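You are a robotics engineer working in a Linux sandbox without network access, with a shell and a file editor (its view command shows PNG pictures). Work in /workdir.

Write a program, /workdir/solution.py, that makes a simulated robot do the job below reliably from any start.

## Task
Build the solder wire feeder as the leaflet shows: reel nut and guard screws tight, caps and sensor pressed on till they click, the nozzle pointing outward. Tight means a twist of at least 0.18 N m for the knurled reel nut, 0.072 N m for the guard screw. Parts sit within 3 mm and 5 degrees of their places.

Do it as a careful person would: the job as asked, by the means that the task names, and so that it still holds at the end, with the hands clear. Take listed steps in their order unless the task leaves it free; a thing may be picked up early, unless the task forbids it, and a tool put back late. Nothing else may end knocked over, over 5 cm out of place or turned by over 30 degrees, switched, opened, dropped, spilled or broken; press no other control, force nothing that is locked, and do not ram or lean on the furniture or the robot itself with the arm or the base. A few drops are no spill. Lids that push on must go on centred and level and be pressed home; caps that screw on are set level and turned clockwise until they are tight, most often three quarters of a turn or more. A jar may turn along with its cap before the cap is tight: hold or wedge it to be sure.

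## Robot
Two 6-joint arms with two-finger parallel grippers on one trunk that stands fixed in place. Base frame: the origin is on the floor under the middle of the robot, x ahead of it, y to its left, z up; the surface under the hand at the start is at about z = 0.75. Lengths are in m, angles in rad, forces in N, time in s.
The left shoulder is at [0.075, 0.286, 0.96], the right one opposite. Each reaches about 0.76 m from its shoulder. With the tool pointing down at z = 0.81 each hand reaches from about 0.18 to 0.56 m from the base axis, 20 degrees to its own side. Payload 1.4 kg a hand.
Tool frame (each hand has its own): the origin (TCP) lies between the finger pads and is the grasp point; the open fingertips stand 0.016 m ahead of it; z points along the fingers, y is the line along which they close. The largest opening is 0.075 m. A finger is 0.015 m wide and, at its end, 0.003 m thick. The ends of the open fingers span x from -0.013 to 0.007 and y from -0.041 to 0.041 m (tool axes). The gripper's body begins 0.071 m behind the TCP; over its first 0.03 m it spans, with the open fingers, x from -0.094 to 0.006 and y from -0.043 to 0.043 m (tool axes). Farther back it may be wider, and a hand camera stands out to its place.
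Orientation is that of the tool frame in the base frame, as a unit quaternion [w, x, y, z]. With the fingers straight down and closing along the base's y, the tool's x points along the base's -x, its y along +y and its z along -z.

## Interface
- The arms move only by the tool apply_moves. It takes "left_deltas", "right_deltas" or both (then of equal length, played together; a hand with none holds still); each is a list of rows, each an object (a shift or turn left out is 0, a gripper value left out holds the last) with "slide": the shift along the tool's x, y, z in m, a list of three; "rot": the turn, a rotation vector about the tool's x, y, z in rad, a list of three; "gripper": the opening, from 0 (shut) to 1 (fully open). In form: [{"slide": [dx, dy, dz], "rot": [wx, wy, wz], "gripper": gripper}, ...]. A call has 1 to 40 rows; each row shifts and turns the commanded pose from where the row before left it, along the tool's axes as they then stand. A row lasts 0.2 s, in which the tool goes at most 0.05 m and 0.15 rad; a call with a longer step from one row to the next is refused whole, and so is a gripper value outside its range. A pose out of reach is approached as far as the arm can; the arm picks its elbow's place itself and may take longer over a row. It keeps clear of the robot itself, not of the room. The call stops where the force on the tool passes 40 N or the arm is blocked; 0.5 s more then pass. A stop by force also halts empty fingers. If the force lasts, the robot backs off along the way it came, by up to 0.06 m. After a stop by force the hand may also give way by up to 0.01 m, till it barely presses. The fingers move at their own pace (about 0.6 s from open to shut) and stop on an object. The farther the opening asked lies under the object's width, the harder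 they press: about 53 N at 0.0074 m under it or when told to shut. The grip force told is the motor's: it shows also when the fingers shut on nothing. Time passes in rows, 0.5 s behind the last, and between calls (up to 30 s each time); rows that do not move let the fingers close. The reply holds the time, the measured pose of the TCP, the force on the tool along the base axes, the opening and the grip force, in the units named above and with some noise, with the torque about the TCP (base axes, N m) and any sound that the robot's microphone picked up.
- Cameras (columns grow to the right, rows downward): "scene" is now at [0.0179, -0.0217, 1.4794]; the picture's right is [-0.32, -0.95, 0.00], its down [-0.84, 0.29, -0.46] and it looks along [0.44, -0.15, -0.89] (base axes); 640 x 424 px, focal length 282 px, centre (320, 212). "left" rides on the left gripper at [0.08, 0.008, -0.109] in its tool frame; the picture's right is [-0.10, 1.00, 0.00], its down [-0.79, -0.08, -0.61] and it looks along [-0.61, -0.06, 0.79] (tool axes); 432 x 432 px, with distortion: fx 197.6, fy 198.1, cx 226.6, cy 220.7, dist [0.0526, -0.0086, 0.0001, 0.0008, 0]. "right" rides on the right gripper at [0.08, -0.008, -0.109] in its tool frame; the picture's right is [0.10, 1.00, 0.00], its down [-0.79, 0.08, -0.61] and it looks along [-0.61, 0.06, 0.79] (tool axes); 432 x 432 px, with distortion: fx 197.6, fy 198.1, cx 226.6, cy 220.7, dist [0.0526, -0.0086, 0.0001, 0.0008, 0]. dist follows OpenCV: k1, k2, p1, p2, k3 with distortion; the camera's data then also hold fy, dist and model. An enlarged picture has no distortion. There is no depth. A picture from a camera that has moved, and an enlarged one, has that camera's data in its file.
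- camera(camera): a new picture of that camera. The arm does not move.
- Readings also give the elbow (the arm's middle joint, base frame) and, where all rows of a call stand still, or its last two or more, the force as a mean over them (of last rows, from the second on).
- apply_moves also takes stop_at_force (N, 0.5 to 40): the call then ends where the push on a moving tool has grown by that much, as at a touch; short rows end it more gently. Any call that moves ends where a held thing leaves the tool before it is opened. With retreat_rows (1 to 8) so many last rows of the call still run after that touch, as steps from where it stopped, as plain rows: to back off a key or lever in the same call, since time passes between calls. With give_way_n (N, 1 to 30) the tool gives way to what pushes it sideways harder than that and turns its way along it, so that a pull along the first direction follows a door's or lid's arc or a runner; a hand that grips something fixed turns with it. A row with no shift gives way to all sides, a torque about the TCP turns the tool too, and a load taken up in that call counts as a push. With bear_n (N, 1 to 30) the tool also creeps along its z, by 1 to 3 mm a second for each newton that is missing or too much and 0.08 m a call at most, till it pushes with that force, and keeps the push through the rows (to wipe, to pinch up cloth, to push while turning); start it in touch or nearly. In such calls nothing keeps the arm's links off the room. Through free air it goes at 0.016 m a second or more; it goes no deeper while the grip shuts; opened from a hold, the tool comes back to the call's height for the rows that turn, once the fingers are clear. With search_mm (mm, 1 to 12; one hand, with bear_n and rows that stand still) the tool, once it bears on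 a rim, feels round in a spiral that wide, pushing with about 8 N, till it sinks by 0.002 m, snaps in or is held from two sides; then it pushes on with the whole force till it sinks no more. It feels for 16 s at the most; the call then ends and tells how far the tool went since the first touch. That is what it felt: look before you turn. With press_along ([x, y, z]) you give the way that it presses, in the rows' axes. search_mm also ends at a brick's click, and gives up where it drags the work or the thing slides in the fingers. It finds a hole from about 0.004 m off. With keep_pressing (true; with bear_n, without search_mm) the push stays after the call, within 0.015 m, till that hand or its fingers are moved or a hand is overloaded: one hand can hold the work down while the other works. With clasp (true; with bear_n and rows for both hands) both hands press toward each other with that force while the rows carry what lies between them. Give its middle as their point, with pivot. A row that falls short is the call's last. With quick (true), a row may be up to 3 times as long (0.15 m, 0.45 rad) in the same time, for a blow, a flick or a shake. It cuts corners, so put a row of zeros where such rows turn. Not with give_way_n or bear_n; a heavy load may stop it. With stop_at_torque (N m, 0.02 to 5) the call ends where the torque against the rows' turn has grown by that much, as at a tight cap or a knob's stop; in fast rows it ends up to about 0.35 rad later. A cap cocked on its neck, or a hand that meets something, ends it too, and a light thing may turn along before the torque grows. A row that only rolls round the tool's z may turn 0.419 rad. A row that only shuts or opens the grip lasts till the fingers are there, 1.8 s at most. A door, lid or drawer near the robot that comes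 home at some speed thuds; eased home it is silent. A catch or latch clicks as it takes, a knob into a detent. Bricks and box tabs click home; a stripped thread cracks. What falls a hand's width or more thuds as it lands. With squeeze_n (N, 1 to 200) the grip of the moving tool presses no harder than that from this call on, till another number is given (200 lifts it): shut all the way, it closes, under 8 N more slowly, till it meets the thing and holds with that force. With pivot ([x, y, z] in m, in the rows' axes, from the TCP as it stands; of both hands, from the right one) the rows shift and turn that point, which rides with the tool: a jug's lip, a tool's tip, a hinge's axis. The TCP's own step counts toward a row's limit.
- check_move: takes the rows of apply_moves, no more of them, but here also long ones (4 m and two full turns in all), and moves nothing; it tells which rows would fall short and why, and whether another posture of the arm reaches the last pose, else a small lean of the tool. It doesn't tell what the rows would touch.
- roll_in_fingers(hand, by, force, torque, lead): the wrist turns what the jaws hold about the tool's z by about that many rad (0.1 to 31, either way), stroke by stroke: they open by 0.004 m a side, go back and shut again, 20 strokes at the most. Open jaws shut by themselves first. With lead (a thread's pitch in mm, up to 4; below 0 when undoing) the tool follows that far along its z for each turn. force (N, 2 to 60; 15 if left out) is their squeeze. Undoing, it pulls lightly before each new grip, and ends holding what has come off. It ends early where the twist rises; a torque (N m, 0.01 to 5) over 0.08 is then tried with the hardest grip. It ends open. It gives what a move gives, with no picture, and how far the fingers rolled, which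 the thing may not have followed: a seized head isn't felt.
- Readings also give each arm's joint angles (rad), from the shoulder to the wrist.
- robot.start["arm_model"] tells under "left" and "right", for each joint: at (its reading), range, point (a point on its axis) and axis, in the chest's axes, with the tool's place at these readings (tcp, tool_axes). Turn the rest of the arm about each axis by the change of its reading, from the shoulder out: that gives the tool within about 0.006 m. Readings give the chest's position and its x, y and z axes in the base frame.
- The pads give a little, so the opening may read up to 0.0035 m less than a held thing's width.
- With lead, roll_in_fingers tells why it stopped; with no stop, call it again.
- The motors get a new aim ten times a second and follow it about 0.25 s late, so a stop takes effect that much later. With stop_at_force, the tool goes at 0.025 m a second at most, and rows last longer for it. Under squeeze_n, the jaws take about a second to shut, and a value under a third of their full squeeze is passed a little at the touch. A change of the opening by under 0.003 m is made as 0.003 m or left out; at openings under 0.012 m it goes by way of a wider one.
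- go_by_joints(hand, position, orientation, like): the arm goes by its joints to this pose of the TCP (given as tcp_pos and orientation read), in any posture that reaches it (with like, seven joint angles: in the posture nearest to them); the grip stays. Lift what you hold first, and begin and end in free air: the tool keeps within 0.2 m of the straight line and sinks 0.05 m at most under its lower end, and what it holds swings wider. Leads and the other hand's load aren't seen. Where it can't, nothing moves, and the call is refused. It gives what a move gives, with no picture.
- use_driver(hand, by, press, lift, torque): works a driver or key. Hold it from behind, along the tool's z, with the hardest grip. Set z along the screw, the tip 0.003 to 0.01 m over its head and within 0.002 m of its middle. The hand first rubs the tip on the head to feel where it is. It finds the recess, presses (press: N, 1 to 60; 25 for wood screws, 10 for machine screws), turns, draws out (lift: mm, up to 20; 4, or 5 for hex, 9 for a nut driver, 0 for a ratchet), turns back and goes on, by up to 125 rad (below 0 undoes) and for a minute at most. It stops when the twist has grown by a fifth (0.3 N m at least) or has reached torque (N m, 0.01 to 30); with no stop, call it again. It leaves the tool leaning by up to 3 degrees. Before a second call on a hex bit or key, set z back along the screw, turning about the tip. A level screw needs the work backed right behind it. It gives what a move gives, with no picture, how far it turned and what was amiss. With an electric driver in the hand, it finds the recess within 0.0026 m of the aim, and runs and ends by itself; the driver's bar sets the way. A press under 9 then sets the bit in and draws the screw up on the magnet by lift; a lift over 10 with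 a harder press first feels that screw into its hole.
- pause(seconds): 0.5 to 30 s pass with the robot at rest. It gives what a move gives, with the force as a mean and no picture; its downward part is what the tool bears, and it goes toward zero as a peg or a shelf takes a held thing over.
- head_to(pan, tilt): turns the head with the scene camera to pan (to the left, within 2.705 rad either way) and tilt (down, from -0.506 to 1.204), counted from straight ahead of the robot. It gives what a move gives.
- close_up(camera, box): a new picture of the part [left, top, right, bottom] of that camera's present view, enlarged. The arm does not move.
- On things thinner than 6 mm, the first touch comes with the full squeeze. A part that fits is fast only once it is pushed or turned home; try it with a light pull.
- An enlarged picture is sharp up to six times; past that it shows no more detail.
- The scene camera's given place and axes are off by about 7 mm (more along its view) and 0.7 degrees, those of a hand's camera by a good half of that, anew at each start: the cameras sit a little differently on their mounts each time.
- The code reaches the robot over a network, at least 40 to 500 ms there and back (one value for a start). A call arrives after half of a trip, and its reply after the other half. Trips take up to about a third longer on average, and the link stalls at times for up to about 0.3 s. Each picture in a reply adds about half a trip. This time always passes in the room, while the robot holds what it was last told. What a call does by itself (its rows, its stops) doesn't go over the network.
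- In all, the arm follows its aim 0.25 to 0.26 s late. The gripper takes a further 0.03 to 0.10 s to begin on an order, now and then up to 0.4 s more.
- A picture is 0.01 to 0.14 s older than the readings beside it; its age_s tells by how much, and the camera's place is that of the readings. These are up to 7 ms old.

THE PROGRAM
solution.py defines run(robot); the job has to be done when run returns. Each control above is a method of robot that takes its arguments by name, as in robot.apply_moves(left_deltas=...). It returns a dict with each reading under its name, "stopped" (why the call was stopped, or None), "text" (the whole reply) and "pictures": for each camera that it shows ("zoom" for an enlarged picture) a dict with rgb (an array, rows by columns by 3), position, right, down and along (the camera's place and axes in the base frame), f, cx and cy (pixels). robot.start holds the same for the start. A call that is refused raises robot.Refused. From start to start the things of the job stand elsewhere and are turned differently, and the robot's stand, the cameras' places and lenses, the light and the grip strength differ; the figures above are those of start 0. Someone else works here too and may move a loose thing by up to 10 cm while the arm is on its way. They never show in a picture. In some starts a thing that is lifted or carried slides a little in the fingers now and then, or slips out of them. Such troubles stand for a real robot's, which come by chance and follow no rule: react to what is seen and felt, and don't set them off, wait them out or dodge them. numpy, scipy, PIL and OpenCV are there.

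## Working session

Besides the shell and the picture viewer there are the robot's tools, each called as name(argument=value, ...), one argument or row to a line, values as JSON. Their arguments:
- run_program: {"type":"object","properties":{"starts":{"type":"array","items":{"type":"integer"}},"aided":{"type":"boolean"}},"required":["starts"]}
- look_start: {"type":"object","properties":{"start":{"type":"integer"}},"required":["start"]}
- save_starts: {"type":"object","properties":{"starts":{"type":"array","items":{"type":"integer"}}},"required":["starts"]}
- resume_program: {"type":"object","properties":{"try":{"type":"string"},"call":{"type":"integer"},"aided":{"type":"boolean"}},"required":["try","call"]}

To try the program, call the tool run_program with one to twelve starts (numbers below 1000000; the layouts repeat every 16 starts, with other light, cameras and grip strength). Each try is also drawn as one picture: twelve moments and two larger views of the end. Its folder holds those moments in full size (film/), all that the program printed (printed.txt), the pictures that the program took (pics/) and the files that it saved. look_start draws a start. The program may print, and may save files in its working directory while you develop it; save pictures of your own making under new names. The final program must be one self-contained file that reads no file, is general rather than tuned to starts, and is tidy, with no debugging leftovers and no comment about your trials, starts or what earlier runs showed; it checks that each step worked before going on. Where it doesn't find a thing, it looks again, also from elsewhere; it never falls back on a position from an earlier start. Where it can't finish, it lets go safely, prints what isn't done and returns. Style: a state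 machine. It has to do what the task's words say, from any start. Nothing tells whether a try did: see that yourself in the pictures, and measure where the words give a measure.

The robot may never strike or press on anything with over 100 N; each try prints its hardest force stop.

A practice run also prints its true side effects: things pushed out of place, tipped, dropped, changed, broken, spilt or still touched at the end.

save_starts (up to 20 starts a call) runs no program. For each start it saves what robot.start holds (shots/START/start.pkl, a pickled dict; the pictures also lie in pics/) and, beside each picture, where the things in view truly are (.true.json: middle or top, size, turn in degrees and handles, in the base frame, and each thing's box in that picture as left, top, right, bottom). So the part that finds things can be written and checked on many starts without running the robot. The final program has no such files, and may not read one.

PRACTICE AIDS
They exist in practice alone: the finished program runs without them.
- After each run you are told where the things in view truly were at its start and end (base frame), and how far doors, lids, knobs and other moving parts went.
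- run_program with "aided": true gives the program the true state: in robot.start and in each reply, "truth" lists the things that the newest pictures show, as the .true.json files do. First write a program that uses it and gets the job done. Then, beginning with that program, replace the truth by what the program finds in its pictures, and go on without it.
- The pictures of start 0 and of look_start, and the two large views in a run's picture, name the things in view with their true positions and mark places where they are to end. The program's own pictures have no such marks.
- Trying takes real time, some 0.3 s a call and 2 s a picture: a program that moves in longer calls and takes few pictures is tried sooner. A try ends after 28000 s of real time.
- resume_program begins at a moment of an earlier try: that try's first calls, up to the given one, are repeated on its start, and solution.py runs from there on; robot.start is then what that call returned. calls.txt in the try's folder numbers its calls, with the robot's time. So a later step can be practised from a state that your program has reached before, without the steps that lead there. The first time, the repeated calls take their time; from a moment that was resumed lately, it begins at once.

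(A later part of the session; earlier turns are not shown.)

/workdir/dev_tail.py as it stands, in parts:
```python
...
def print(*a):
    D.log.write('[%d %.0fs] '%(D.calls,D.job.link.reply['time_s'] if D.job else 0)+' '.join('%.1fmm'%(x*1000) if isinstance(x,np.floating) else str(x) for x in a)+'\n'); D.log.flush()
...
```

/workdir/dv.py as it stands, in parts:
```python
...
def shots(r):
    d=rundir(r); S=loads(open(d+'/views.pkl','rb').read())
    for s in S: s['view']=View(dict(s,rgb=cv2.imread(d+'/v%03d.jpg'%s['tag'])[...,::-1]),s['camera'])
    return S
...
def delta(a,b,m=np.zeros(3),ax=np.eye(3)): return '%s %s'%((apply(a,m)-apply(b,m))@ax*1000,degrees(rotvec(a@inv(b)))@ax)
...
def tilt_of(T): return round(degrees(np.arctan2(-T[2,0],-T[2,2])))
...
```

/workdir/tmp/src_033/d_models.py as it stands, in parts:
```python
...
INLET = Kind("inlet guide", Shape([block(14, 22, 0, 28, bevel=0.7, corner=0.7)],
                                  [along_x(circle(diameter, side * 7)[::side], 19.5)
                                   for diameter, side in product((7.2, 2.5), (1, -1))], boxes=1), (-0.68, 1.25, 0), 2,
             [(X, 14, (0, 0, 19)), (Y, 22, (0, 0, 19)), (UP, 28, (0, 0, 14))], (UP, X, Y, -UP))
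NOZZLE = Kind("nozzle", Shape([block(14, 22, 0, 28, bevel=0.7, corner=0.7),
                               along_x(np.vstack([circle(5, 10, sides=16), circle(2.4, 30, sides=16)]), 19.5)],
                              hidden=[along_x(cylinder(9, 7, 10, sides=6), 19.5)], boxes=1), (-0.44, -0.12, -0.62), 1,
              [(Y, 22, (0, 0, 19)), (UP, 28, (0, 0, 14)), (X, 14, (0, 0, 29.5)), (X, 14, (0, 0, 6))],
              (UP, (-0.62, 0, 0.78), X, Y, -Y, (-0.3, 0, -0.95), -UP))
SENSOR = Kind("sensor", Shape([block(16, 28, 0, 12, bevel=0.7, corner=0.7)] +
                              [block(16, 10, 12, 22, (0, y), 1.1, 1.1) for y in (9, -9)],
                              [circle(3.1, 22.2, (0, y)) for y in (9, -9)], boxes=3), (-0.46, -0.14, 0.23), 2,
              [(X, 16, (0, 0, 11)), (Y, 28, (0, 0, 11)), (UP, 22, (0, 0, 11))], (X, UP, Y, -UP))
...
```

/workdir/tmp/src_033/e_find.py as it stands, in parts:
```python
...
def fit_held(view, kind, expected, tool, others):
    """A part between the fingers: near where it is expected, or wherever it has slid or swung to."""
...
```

View /workdir/tmp/a.png

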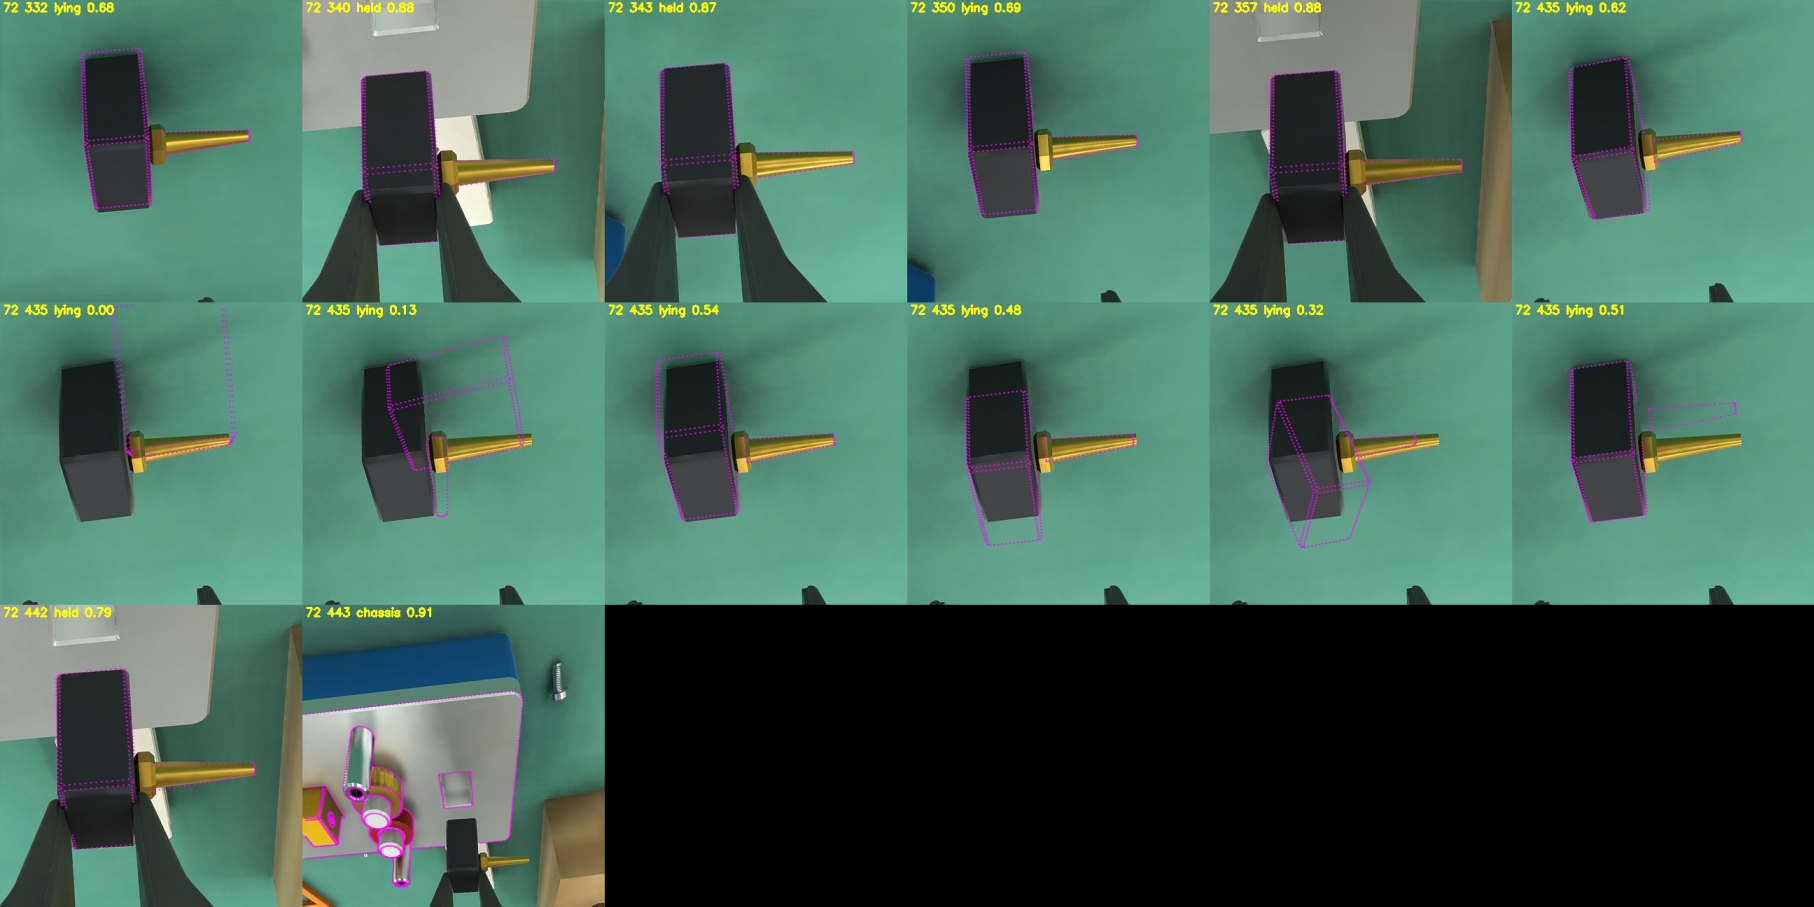

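```bash
cd /workdir; export OMP_NUM_THREADS=1; cat dimfit.py | head -40; cat > t57.py <<'E'
from dv import *
import dv
from scipy.optimize import minimize
S=[]
for r in ('036_start72','036_start70','036_start71','036_start80','033_start67','033_start68','033_start69','033_start64'):
    S+=[dict(s,run=r) for s in shots(r) if s.get('kind') in (NOZZLE,INLET,SENSOR) and s['q']>.6]
print(Counter((s['kind'].name,s['name']) for s in S))
for s in S:
    if s['name']=='held':
        F=fit_held(s['view'],s['kind'],s['start'],s['tool'],s['others']); ax=s['tool'][:3,:3]
        print(s['run'][-2:],s['tag'],s['kind'].name[:6],'%.2f'%F.quality,delta(F.pose,s['start'],s['kind'].shape.middle,ax),tilt_of(s['tool']))
E
python t57.py | sed 's/  */ /g' | sort -k3,3 -s
```

```text
from dv import *
from scipy.spatial import cKDTree
def dimfit(build,par,free,groups,reaches=(6,4,3,2,1.5,1.5),leeway=(.01,)*3+(.06,)*3,sig=3.0):
    """groups: list of [views,pose,others]"""
    par=dict(par); p0=dict(par)
    for w in reaches:
        sh=build(**par); meas=[]
        for g in groups:
            m=[]
            for v in g[0]:
                _,px,n,l=v.outline(sh,g[1],g[2],most=700)
                if len(px)<4: m.append(None); continue
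                o,s=v.nearest_edges(px,n,w); m.append((px,n,o,s*l/12))
            meas.append(m)
        def move(sh2,gi,T):
            out=[]
            for v,m in zip(groups[gi][0],meas[gi]):
                if m is None: continue
                _,px,n,l=v.outline(sh2,T,(),most=9000)
                dbl=lambda n:np.c_[n[:,0]**2-n[:,1]**2,2*n[:,0]*n[:,1]]*8
                d,j=cKDTree(np.c_[px,dbl(n)]).query(np.c_[m[0],dbl(m[1])])
                r=((px[j]-m[0])*n[j]).sum(1)*np.sign((n[j]*m[1]).sum(1))
                out.append(np.where(d<12,r,0))
            return np.concatenate(out)
        G=len(groups); base=[move(sh,i,groups[i][1]) for i in range(G)]
        o=np.concatenate([m[2] for ms in meas for m in ms if m]); wt=np.concatenate([m[3] for ms in meas for m in ms if m])
        J=np.zeros((len(o),len(free)+6*G)); e=0.08
        for k,nm in enumerate(free):
            s2=build(**{**par,nm:par[nm]+e})
            J[:,k]=np.concatenate([move(s2,i,groups[i][1])-base[i] for i in range(G)])/e
        def pert(T,d):
            c=apply(T,sh.middle); return pose(rot(d[3:]),c+d[:3])@shift(*-c)@T
        a=0
        for i in range(G):
            for k in range(6):
                d=np.zeros(6); d[k]=1e-4 if k<3 else 1e-3
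                J[a:a+len(base[i]),len(free)+6*i+k]=(move(sh,i,pert(groups[i][1],d))-base[i])/d[k]
            a+=len(base[i])
        J[:,:len(free)]=J[:,:len(free)].clip(-15,15)
        P=np.diag(np.r_[[1/sig**2]*len(free),np.tile(1/np.square(leeway),G)]); x=np.zeros(J.shape[1])
Counter({('sensor', 'held'): 27, ('nozzle', 'held'): 24, ('sensor', 'lying'): 21, ('nozzle', 'lying'): 16, ('inlet guide', 'held'): 15, ('inlet guide', 'lying'): 9})
72 319 inlet 0.72 [ 0.2 -0.2 -1.2] [ 0. -0.1 0. ] 20
70 194 inlet 0.85 [-1.6 -0.2 0.3] [ 0.3 -9.1 0.2] 40
70 197 inlet 0.81 [ 1. 0.1 -1.4] [ 0. 0.6 -0.2] 31
70 204 inlet 0.86 [ 0.1 0.1 -0.2] [-0.2 0.2 -0.1] 32
71 195 inlet 0.84 [-0.2 -0.1 1. ] [-0.1 -8.6 0.2] 44
71 198 inlet 0.91 [ 0.1 -0.2 -0.1] [ 0.2 0.3 -0.1] 36
80 1174 inlet 0.70 [-0.4 0.2 -0. ] [-0. 0.1 0. ] 10
67 191 inlet 0.94 [ 0.4 0.1 -0.6] [-0.2 0.1 0.3] 43
68 175 inlet 0.94 [-0.6 0.2 0.4] [0.1 0.9 0.1] -10
68 182 inlet 0.94 [-0.2 -0. 0.2] [0.1 0.1 0. ] -9
68 191 inlet 0.94 [-0. -0. 0.] [ 0.1 -0. -0. ] -9
68 198 inlet 0.94 [ 0. -0. -0.] [ 0. 0. -0.] -9
68 205 inlet 0.94 [-0.1 -0. 0.1] [0.1 0. 0. ] -9
69 196 inlet 0.96 [ 1.3 0.1 -0.8] [-0.1 0.1 0.2] 34
64 329 inlet 0.75 [-0.2 0. -0.2] [-0.2 -0.5 0. ] 10
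72 340 nozzle 0.88 [-0.9 0.1 -0.4] [ 0. -12.2 0.1] 28
72 343 nozzle 0.87 [ 0.2 0. -0.2] [ 0. -0.6 -0. ] 20
72 357 nozzle 0.88 [-1.3 0.3 0.9] [ -0.2 -12. 0.5] 28
72 360 nozzle 0.86 [0. 0. 0.] [-0. -0.5 0. ] 20
72 374 nozzle 0.87 [-0.1 -0. -0.2] [ 0.4 -13.4 -0.5] 28
72 377 nozzle 0.84 [ 0.1 0. -0.1] [ 0. -0.2 -0.1] 10
72 392 nozzle 0.88 [-0.9 0.3 1.4] [ -0.2 -11.6 0.4] 28
72 395 nozzle 0.88 [-0. 0. 0.1] [ 0. -0.4 0. ] 20
72 409 nozzle 0.88 [-1.2 0.2 0.5] [ -0.1 -13.1 0.2] 28
72 412 nozzle 0.88 [ 0.1 0. -0. ] [ 0. -0.4 -0. ] 20
72 425 nozzle 0.86 [-1.5 0.4 1.2] [ -0.5 -12.7 0.5] 28
72 428 nozzle 0.84 [0. 0.1 0.1] [-0.1 -0.2 -0.1] 20
72 442 nozzle 0.79 [ 0.1 0.3 -0.2] [-0.4 -2.9 -0.7] 28
72 449 nozzle 0.78 [ 0.4 -0.1 -0.2] [ 0.2 -1.7 -0.4] 25
72 452 nozzle 0.81 [ 0.1 -0. -0.1] [ 0. -0.9 0. ] 24
70 225 nozzle 0.93 [ 0.3 -0. -1.4] [0.2 0.8 0.3] 44
71 219 nozzle 0.85 [ 2.3 -0.1 1.8] [-0.2 0.2 0. ] 44
71 232 nozzle 0.89 [-0.1 -0. 0.3] [ 0.3 -0.3 0. ] 10
80 1194 nozzle 0.90 [-2.1 0.1 0.3] [0.1 0.2 0.1] 0
67 212 nozzle 0.85 [-0.9 -0.1 1.4] [0.5 0.2 0. ] 0
67 226 nozzle 0.87 [-0.9 -0. -2.5] [ 0. -0.5 0.1] 20
68 223 nozzle 0.84 [ 2.1 0. -1. ] [ 0.1 -2.1 0.2] 20
69 214 nozzle 0.90 [-0.4 0.1 -1.6] [-0.5 -0.6 -0.1] 20
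64 346 nozzle 0.90 [-0.9 0.1 -0.3] [-0. -0.1 -0.2] 0
72 249 sensor 0.75 [ 0.1 0. -0.5] [-0.4 0.7 -0. ] 0
72 267 sensor 0.90 [ 1.3 -0. 0.4] [ 0.1 -0.2 -0.4] 46
72 280 sensor 0.79 [-1.8 -0. 1.5] [-0.3 -0.4 0.2] 20
72 289 sensor 0.80 [-0.2 0. 0.3] [-0.1 0. 0. ] 20
72 301 sensor 0.80 [-0.1 -0. 0.1] [ 0.1 -0. -0. ] 20
70 140 sensor 0.91 [-1.6 -0.1 4.6] [0.4 0.3 0.3] -30
70 142 sensor 0.95 [-0.7 0. 1. ] [ 0.4 -0.3 0.2] 43
70 158 sensor 0.94 [-0.3 -0.1 2.1] [ 0.2 -0.8 0.4] -30
70 171 sensor 0.81 [-0.1 -0. 0.1] [ 0. 0. -0.1] 20
71 138 sensor 0.81 [ 0.5 -0.1 1.2] [0.1 0.1 0. ] 46
71 152 sensor 0.80 [-0.7 0. 0.4] [0.3 0.2 0. ] 20
71 163 sensor 0.81 [-0.1 -0. 0.1] [0. 0. 0.] 20
71 172 sensor 0.81 [-0. 0. 0.] [-0. 0. -0.] 20
80 1115 sensor 0.87 [-1.1 0.1 -1. ] [-0.1 0.3 -0.2] 28
80 1134 sensor 0.80 [ 1.7 0.1 -1.4] [-0.5 -0.3 0.2] 46
80 1151 sensor 0.73 [-1. -0.1 -0.7] [0. 0.5 0. ] 0
67 155 sensor 0.95 [-0.1 -0.1 1.9] [ 0.5 -1.1 0.3] -30
67 169 sensor 0.76 [ 0.4 -0. 0.7] [-0. 0.2 -0.1] 0
68 137 sensor 0.83 [-0.3 -0.1 0.3] [-0.1 -0.1 -0.3] 46
68 153 sensor 0.77 [ 0.8 -0.1 -0.5] [-0.1 0.2 0.2] 0
69 137 sensor 0.77 [ 0.5 -0. -1. ] [-0.1 0.2 -0.1] 0
69 154 sensor 0.94 [-0.4 -0.1 0.8] [ 0.5 -1.5 -0.2] -30
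69 167 sensor 0.76 [ 0.2 -0. 0.7] [-0.3 0.3 -0. ] 0
69 176 sensor 0.75 [-0.1 0. 0.1] [-0.1 0. -0. ] 0
64 275 sensor 0.84 [0.8 0.1 1.4] [-0.1 -0.7 0. ] 28
64 293 sensor 0.80 [-0.6 0.1 -1.4] [-0.3 -0.1 -0. ] 46
64 310 sensor 0.80 [-0. -0. -0.3] [ 0.2 0.1 -0. ] 0
```

```bash
cd /workdir && wc -l src/*.py
```

```text
    94 src/a_geom.py
   115 src/b_shape.py
    99 src/base0.py
   220 src/c_view.py
   199 src/d_models.py
   238 src/e_find.py
   305 src/f_arm.py
   147 src/g_room.py
   249 src/h_plan.py
   243 src/i_cell.py
   494 src/j_job.py
  2403 total
```

```bash
cd /workdir && cat src/j_job.py | head -520
```

```text
# ---------------------------------------------------------------- the job

PECKS = np.array([(0, 0), (1, 0), (-1, 0), (0, 1), (0, -1), (2, 0), (-2, 0)])


class Job(Cell):
    """The state machine. Each state is a method that returns the next one."""

    def __init__(self, robot):
        super().__init__(robot)
        self.todo, self.tries, self.barred, self.refuted, self.trouble = list(STEPS), Counter(), [], [], None
        self.picture = self.found = self.hiding = self.last_seen = None
        self.arm = self.part = self.move = self.turning = self.target = self.sighted = self.aside = self.shown = None

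    def advance(self, state):
        try:
            return state()
        except Stuck as trouble:
            if self.trouble:
                return self.report
            self.trouble = trouble
            return self.give_up

    @property
    def step(self):
        return self.todo[0]

    def count(self, what):
        """Count something that happens within the present step, and tell how often it has."""
        self.tries[len(self.todo), what] += 1
        return self.tries[len(self.todo), what]

    def attempt(self, failure, most):
        count = self.count(failure)
        if count > most:
            raise Stuck(failure.format(self.step.kind.name))
        return count

    def wanted(self):
        """How many parts of each kind have to be lying about."""
        kinds = Counter(step.kind for step in dict.fromkeys(self.todo) if step not in self.fitted)
        return kinds - Counter(arm.holding for arm in self.arms)

    def missing(self):
        return self.wanted() - Counter(part.kind for part in self.loose)

    def planner(self, part):
        relief = self.relief(part)
        spots = free_spots(relief, self.bench, part.kind.shape.radius)
        return Planner(self.arms, relief, part.kind, self.step.goals(self.chassis), self.step.rise, spots, self.barred)

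    def best_move(self, part):
        planner = self.planner(part)
        frame = grounded(part.kind.shape, part.pose, self.level)
        move = planner.plan(frame)
        return move if move.cost < np.inf else planner.snatch(frame, self.relief())

    def still_holds(self):
        return self.arm.width > self.move.width - 4 * MM

    def carry(self, rise):
        """Carry the held part to that height over its goal and see how it sits in the fingers; true if all went well."""
        arm, tool = self.arm, self.move.goal @ inv(self.arm.held)
        if self.still_holds() and not self.go(arm, shift(z=rise) @ tool):
            self.barred += [(arm, tool)] * self.still_holds()
            return False
        if self.still_holds():
            self.sight_held(arm)
        return self.still_holds()

    def let_go(self, rise):
        arm = self.arm
        arm.glide(arm.tool, trust=0.0)
        arm.grip(self.relief().roomy(arm.tool, self.move.opening))
        arm.holding = None
        arm.glide(arm.tool_at(ascent(arm, arm.joints, arm.tool[2, 3] + rise)[-1]))

    # ---- states: finding out where things are

    def begin(self):
        rows = {arm.name + "_deltas": arm.rows([np.linspace(arm.joints, PARKED, 30)]) for arm in self.arms}
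        count = max(map(len, rows.values()))
        self.link("apply_moves", **{key: some + [{}] * (count - len(some)) for key, some in rows.items()})
        self.link("head_to", **HEAD)
        for arm in self.arms:
            arm.aim = arm.read
            if not (arm.find_camera() or arm.find_camera()):
                raise Stuck("a hand's camera doesn't show its fingers")
        return self.survey

    def survey(self):
        """Take the whole bench in from the head, and find the chassis there."""
        self.attempt("the chassis or the {} isn't found", 8)
        for arm in self.arms:
            self.park(arm)
        self.picture = self.scene_picture()
        coarse, fine = self.from_above(self.picture)
        self.bench = bench_outline(fine, self.level)
        if self.stand is None:
            stand = find_tool_stand(coarse, fine, self.level)
            self.stand = stand.pose if stand and stand.quality > 0.4 else None
        before = None if self.hiding is None else self.chassis
        found = find_chassis(coarse, fine, self.level, self.assembly(), self.on_bench(), before)
        if found.quality < 0.55:
            return self.survey
        if before is not None and np.less(gap(found.pose, before), (0.006, 0.03)).all():
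            return self.take_stock
        self.found = found.pose
        self.calibration.place_chassis(found.pose, 0.012, 0.02)
        unknown = fine.cover([self.bench]) & ~fine.green & ~fine.mask(self.things(), 8)
        self.clutter = slabs_of_clutter(fine, unknown, self.level)
        return self.calibrate if before is None else self.take_stock

    def calibrate(self):
        """See the chassis from several postures of each arm, which shows how arms and head are really set."""
        deck = apply(self.chassis, rectangle(200, 80, DECK + 8) * MM)
        for arm in self.arms:
            earlier = []
            for _ in range(6):
                goal, _ = self.vantage(arm, deck, earlier)
                if goal is None or len(earlier) == 3:
                    break
                self.go(arm, goal)
                if self.sight_chassis(arm, apply(self.chassis, CHASSIS.cloud), 0.02 if earlier else 0.045) is not None:
                    earlier.append(arm.joints)
            if not earlier:
                return self.survey
        self.scene_fix = self.chassis @ inv(self.found) @ self.scene_fix
        if self.stand is not None:
            self.stand = self.chassis @ inv(self.found) @ self.stand
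        return self.take_stock

    def take_stock(self):
        """Find the loose parts in the head's picture; known ones that it doesn't show are kept in mind."""
        _, view = self.from_above(self.picture)
        known, self.loose, self.picture, self.bench = self.loose, [], None, bench_outline(view, self.level)
        found, left = find_parts(view, list(self.wanted()), self.bench, self.things())
        found = [(score - 0.25 * sum(norm(frame[:2, 3] - spot[:2]) < 0.02 for spot in self.refuted), Part(kind, frame))
                 for score, kind, frame in found]
        for part in [part for score, part in sorted(found, key=lambda one: -one[0]) if score > 0.4] + known:
            if self.missing()[part.kind] and all(norm(part.middle - other.middle) > 0.012 for other in self.loose):
                self.loose.append(part)
        self.clutter = slabs_of_clutter(view, left, self.level)
        points, odds = self.hiding_places(view, left)
        if self.last_seen is not None:
            odds *= 1 + 20 * np.exp(-(norm(points[:, :2] - self.last_seen[:2], axis=1) / 0.1) ** 2)
        self.hiding = points, odds
        return self.search

    def search(self):
        """Look with a hand's camera for what the head's has missed."""
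        points, odds = self.hiding
        if not self.missing() or any(arm.holding for arm in self.arms) or not (odds > 0.02).any():
            return self.choose
        sample = points[self.random.choice(len(points), 300, p=odds / odds.sum())]
        close = norm(sample[:, None] - sample, axis=-1) < 0.07
        sample = sample[close[close.sum(1).argmax()]][:40]
        (goal, shown), arm = max(((self.vantage(arm, sample), arm) for arm in self.arms), key=lambda one: one[0][1].sum())
        odds[norm(points[:, None] - sample, axis=-1).min(1) < 0.015] *= 0.4
        if not shown.any():
            return self.search
        self.go(arm, goal)
        view = arm.look(sample[shown], 0.025)
        patch = circle(0.26, self.level, sample[shown].mean(0), 12)
        found, _ = find_parts(view, list(self.missing()), patch, arm.in_hand() + self.things())
        for score, kind, frame in found:
            if self.missing()[kind] and score > 0.5:
                self.loose.append(Part(kind, frame))
        seen = view.holds(view.pixel(points), 25) & (norm(points - patch.mean(0), axis=1) < 0.12)
        for shape, frame, _ in arm.in_hand() + self.things():
            seen[seen] = ~shape.hides(apply(inv(frame), view.eye), apply(inv(frame), points[seen]), 3 * MM)
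        odds[seen] *= 0.02
        return self.search

    # ---- states: bringing a part to its place

    def choose(self):
        if not self.todo:
            return self.finish
        if self.step in self.fitted:
            return self.fasten
        if self.arm and self.arm.holding:
            return self.replan
        plans = [(self.best_move(part), part) for part in self.loose if part.kind is self.step.kind]
        if not plans:
            return self.survey
        self.move, self.part = min(plans, key=lambda plan: plan[0].cost)
        if self.move.cost == np.inf:
            self.attempt("the {} can't be reached", 3)
            return self.doubt
        self.arm = self.move.arm
        return self.pick

    def pick(self):
        self.attempt("the {} can't be picked up", 20)
        part, move, arm, expected = self.part, self.move, self.arm, self.part.pose
        relief, goal = self.relief(part), grounded(part.kind.shape, part.pose, self.level) @ move.approach
        opening = relief.roomy(goal, move.opening) if move.askew is None else move.opening
        if not self.go(arm, shift(z=PICK_RISE) @ goal, opening):
            return self.miss
        view = self.sight_part(arm, part, 0.014, self.level + MM, 3.5 * MM)
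        if view is None:
            self.barred.append((arm, goal))
            return self.doubt
        distance, angle = gap(expected, part.pose)
        goal = grounded(part.kind.shape, part.pose, self.level + MM) @ move.approach
        if angle > 0.2 or distance > 0.003 and self.relief(part).cost(arm, goal[None], opening, 0.0)[0] > move.cost + 1:
            return self.choose
        there = self.reach_round(arm, part, move.approach, view)
        off = inv(arm.tool) @ part.pose @ move.approach
        if not there or arm.grip(0, squeeze_n=200) < 2.5 * MM:
            return self.miss
        if move.askew is None and abs(arm.width + MM - move.width) > 2.5 * MM:
            return self.miss
        arm.holding, move.width = part.kind, arm.width + MM
        arm.held = shift(off[0, 3], 0, off[2, 3]) @ ry(rotvec(off)[1]) @ inv(move.grip)
        self.loose.remove(part)
        arm.glide(shift(z=PICK_RISE) @ arm.tool)
        return self.set_aside if move.goal is None else self.show if move.rest is None else self.stage

    def doubt(self):
        """The part isn't where it was thought to be, or not to be had there: look again, less ready to believe it."""
        self.loose.remove(self.part)
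        self.refuted.append(self.part.middle)
        self.last_seen = self.part.middle
        return self.survey

    def miss(self):
        """Back away from a grip that didn't work out, and prefer others from now on."""
        self.barred.append((self.arm, self.part.pose @ self.move.approach))
        self.let_go(PICK_RISE)
        return self.choose

    def lost(self):
        self.arm.holding, self.last_seen = None, self.arm.tool[:3, 3]
        return self.survey

    def replan(self):
        """The part has slid in the fingers or the chassis has moved: go on from there, if the hand can."""
        if not self.still_holds():
            return self.lost
        move = self.planner(self.part).mount_as_held(self.move)
        if move.cost == np.inf:
            return self.set_aside
        self.move = move
        return self.hover

    def set_aside(self):
        if not self.still_holds():
            return self.lost
        self.attempt("the {} can't be put down", 8)
        move = self.planner(self.part).put_down(self.move, self.part.pose[2, :3])
        if move.cost == np.inf:
            raise Stuck("there is no room to put the %s down" % self.part.kind.name)
        self.move = move
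        return self.stage

    def stage(self):
        """Set the part down on the bench, to take it anew."""
        arm, move = self.arm, self.move
        if not self.carry(0.02):
            return self.set_aside
        if np.greater(gap(inv(arm.held), move.grip), (0.005, 0.12)).any():
            return self.set_aside
        arm.glide(shift(z=0.007) @ move.goal @ inv(arm.held))
        arm.touch_down()
        print("put", delta(arm.tool @ arm.held, move.goal), arm.reading("ft_force"))
        self.let_go(PICK_RISE)
        self.loose.append(Part(self.part.kind, move.rest))
        return self.finish if self.trouble else self.choose

    def show(self):
        """A screw is too small for the hand's camera to tell how it sits, so the head has a look from the side."""
        arm = self.arm
        if self.step.kind is SCREW and self.still_holds():
            self.sight_profile(arm)
        self.shown = arm.held
        return self.replan if np.greater(gap(inv(arm.held), self.move.grip), (0.005, 0.08)).any() else self.hover

    def hover(self):
        """Hold the part over its place and look at both."""
        self.attempt("the {} can't be brought over its place", 40)
        arm, step, move = self.arm, self.step, self.move
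        self.target = inv(self.chassis) @ move.goal
        if not self.carry(step.rise):
            return self.replan
        if step.kind is SCREW and gap(arm.held, self.shown)[0] > 2 * MM and self.count("slid") < 5:
            return self.show
        self.sighted, self.aside = self.sight_guard(arm, step) if step.kind is SCREW else (self.sight_place(arm, step), np.zeros(3))
        if self.sighted is None:
            return self.survey
        if self.aside is None:
            self.attempt("the guard isn't seen on its posts", 3)
            return self.set_aside
        needed = self.sighted @ self.target @ inv(arm.held)
        return self.replan if np.greater(gap(needed, move.goal @ move.grip), (0.005, 0.08)).any() else self.insert

    def insert(self):
        """Lower the part onto its place; each further try aims a little to another side."""
        arm, step, clicks = self.arm, self.step, self.link.clicks
        tries = self.attempt("the {} won't go on", 3 * len(PECKS)) - 1
        across = unit((self.sighted @ self.target @ inv(arm.held))[:3, 1] * (1, 1, 0))
        aside = self.aside + step.play * PECKS[tries % len(PECKS)] @ [np.cross(across, UP), across]

        def tool(height):
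            return shift(*aside + (height - step.release) * UP) @ self.sighted @ self.target @ inv(arm.held)

        def height():
            print("  at", delta(arm.tool, tool(step.release)), arm.reading("ft_force"))
            return arm.tool[2, 3] - tool(0)[2, 3] + FLEX * max(arm.push, 0)

        if not arm.settle(tool(step.entry + 3 * MM), 0.6 * MM, 1.5 * MM, 4):
            self.barred.append((arm, tool(step.release)))
            return self.replan
        if step.kind is SCREW:
            arm.glide(tool(step.release), 0.07, 0.0)
            height()
            return self.steer
        arm.glide(tool(max(step.entry - 8 * MM, step.release - 3 * MM)), 0.07, 0.0)
        entered = height() < step.entry + (2 if step.shallow else -3) * MM
        if entered and step.entry - step.release > 9 * MM:
            arm.glide(tool(step.release - 3 * MM), 0.14, 0.0)
        if step.clicks and self.link.clicks == clicks and self.still_holds():
            arm.press(18 + 5 * (tries // len(PECKS)))
            height()
            arm.press(4)
        seated = self.link.clicks > clicks if step.clicks else entered and height() < step.release + 4 * MM
        if not self.still_holds():
            return self.release
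        if seated and (step is not REEL_NUT or self.thread_catches()):
            return self.release
        return self.withdraw

    def steer(self):
        """The guard gives way to a screw that enters off its middle: steer the screw till the guard sits true."""
        arm, step, depth = self.arm, self.step, 0
        for _ in range(4):
            chassis, off = self.sight_guard(arm, step)
            if off is None or not self.still_holds():
                break
            depth = step.place(chassis, step.entry)[2, 3] - (arm.tool @ arm.held)[2, 3]
            print("   depth", depth)
            if depth < 1.5 * MM:
                break
            if depth > 2.5 * MM and not off.any():
                return self.release
            arm.settle(shift(*-off + (depth + step.release - step.entry) * UP) @ arm.tool, 0.5 * MM, MM, 2)
        return self.withdraw if self.still_holds() and (depth < 1.5 * MM or not arm.is_held_down()) else self.release

    def thread_catches(self):
        """Turn the nut on as far as the hand can, and try it with a light pull."""
        arm, angles = self.arm, radians(np.arange(0, 181, 5))
        tools = turned(arm.aimed, rz(-angles), (arm.tool @ arm.held)[:3, 3])
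        free = self.relief().cost(arm, shift(z=5 * MM) @ tools, self.move.opening, 0.025) < 3
        tools[:, 2, 3] -= self.step.pitch * angles / (2 * pi)
        count = 3 + np.argmin(np.r_[free[3:], False])
        arm.play(arm.rows([arm.nearest(tools[:count])], 0.6) + STILL, 0.0, stop_at_torque=self.step.torque / 2)
        print("  caught after", 5 * count, arm.tool[2, 3] - (self.sighted @ self.target @ inv(arm.held))[2, 3], arm.reading("ft_force"))
        return arm.is_held_down()

    def withdraw(self):
        """Lift a part that didn't go on; after a round of tries it is put down to be taken anew."""
        arm, step = self.arm, self.step
        arm.glide(shift(z=(self.sighted @ self.target)[2, 3] + step.rise - (arm.tool @ arm.held)[2, 3]) @ arm.aimed, 0.3, 0.0)
        return self.show if self.tries[len(self.todo), "the {} won't go on"] % len(PECKS) else self.set_aside

    def release(self):
        self.let_go(self.step.rise)
        self.fitted[self.step] = self.target
        return self.check

    def check(self):
        """See that the part sits where it should by now, from elsewhere too if need be."""
        step, arm, tightened = self.step, self.arm, self.step.pitch and self.todo.count(self.step) == 1
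        chassis, seen = self.sight_fitted(arm, step)
        if seen is None:
            goal, _ = self.vantage(arm, apply(self.chassis @ self.fitted[step], step.kind.shape.cloud[::7]) + 3 * MM * UP)
            if goal is not None and self.go(arm, goal):
                chassis, seen = self.sight_fitted(arm, step)
        if chassis is None:
            self.todo.pop(0)
            return self.survey
        if seen is None:
            return self.gone
        off = (seen - self.fitted[step])[:3, 3]
        astray = off[2] > (3 if step.pitch else 4.5) * MM and not step.clicks
        if step is GUARD_PLATE:
            astray = norm(off[:2]) > 1.8 * MM or off[2] > 3.5 * MM or gap(seen, self.fitted[step])[1] > 0.07
        elif step.kind is SCREW and not tightened:
            astray = off[2] > 0 or np.any(self.sight_guard(arm, step)[1])
        if astray and self.count("astray") <= 2:
            self.sighted, self.target = chassis, seen
            return self.fasten if tightened else self.retake
        self.todo.pop(0)
        return self.choose

    def retake(self):
        """Take hold again of a part that sits askew in its place."""
        arm, tool = self.arm, self.sighted @ self.target @ inv(self.arm.held)
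        self.go(arm, shift(z=self.step.rise) @ tool, self.move.opening)
        arm.settle(tool, 1.3 * MM, MM)
        arm.grip(0, squeeze_n=200)
        if self.step.pitch and arm.is_held_down():
            self.let_go(self.step.rise)
            self.todo.pop(0)
            return self.choose
        arm.holding = self.step.kind
        del self.fitted[self.step]
        return self.withdraw

    def gone(self):
        """The part isn't in its place: it has to be found and set on again."""
        if self.step.pitch and self.todo.count(self.step) == 1:
            self.todo.insert(0, self.step)
        self.last_seen = (self.chassis @ self.fitted.pop(self.step))[:3, 3]
        return self.survey

    # ---- states: tightening

    def fasten(self):
        """Bring the open fingers round a screw's head or the nut."""
        self.attempt("the {} can't be gripped to turn it", 6)
        step, relief = self.step, self.relief(self.step)
        point, width = step.place(self.chassis, step.floor)[:3, 3], step.kind.holds[0][1]
        turning = max((Turning(arm, relief, point, width, tilt) for arm, tilt in product(self.arms, TILTS)),
                      key=lambda one: one.worth)
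        if turning.worth == -np.inf:
            raise Stuck("the %s can't be reached to turn it" % step.kind.name)
        self.turning, self.arm, arm = turning, turning.arm, turning.arm
        print("  turning", arm.name, round(degrees(turning.span)), tilt_of(turning.tool))
        self.go(arm, turning.at(0, 0.03), turning.opening)
        self.sighted = self.sight_place(arm, step)
        if self.sighted is None:
            return self.survey
        turning.point = step.place(self.sighted, step.floor)[:3, 3]
        if norm(turning.point - point) > 0.006:
            return self.fasten
        arm.settle(turning.at(0, 0.007), 1.2 * MM, 2 * MM)
        if step.kind is SCREW:
            floor = arm.touch_down()
            print("  floor", floor - turning.point[2], arm.reading("ft_force"))
            turning.point[2] = floor + 1.2 * MM
            arm.glide(turning.at(0, 2.5 * MM))
        return self.stroke

    def stroke(self):
        """Turn clockwise once: briskly while it runs free, slowly and with the full grip once it is snug."""
        step, turning, arm = self.step, self.turning, self.arm
        self.attempt("the {} won't come tight", 12 + int(24 * pi / turning.span))
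        arm.settle(turning.at(0), 1.0 * MM, 0.5 * MM)
        if abs(arm.grip(0, squeeze_n=200 if turning.snug else step.squeeze) - turning.width + MM) > 2 * MM:
            arm.grip(turning.opening)
            arm.glide(turning.at(0, 0.03))
            return self.fasten if self.sight_fitted(arm, step)[1] is not None or self.count("unseen") < 3 else self.gone
        span, pace, share = (min(turning.span, 0.9), 0.2, 1.0) if turning.snug else (turning.span, 0.9, 0.6)
        sink = 0.5 * MM + step.pitch * span / (2 * pi)
        arm.play(arm.rows([turning.arc((0, span), (0, -sink))], pace), 0.0, stop_at_torque=share * step.torque)
        angle, resists = turning.angle(), "torque" in (self.link.reply["stopped"] or "")
        turning.done += angle
        print("  turned %.0f of %.0f" % (degrees(angle), degrees(turning.done)), resists, "w%.1f" % (arm.width * 1000),
              (arm.tool - turning.at(angle))[:3, 3] * 1000, arm.reading("ft_force"), arm.reading("torque") * 100)
        tight, turning.snug = turning.snug and resists, resists
        legs = [turning.arc((angle, angle), (0, 4 * MM)), turning.arc((angle, 0), (4 * MM, 4 * MM))]
        arm.play([{"gripper": turning.opening / FULLY_OPEN}] + arm.rows(legs))
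        if not tight:
            return self.stroke
        arm.glide(turning.at(0, 0.03))
        self.fitted[step] = step.place(np.eye(4), step.seat)
        return self.check

    # ---- states: the end

    def give_up(self):
        return self.set_aside if self.arm and self.arm.holding else self.finish

    def finish(self):
        for arm in self.arms:
            self.park(arm)
        return self.report

    def report(self):
        if self.todo:
            undone = [("tighten the " if step in self.fitted or step in self.todo[:k] else "fit the ") + step.kind.name
                      for k, step in enumerate(self.todo)]
            print(f"Stopped: {self.trouble}. Not done: {', '.join(undone)}.")
        else:
            print("The feeder is built.")


def run(robot):
    job = Job(robot)
    state = job.begin
    while state:
        state = job.advance(state)
```

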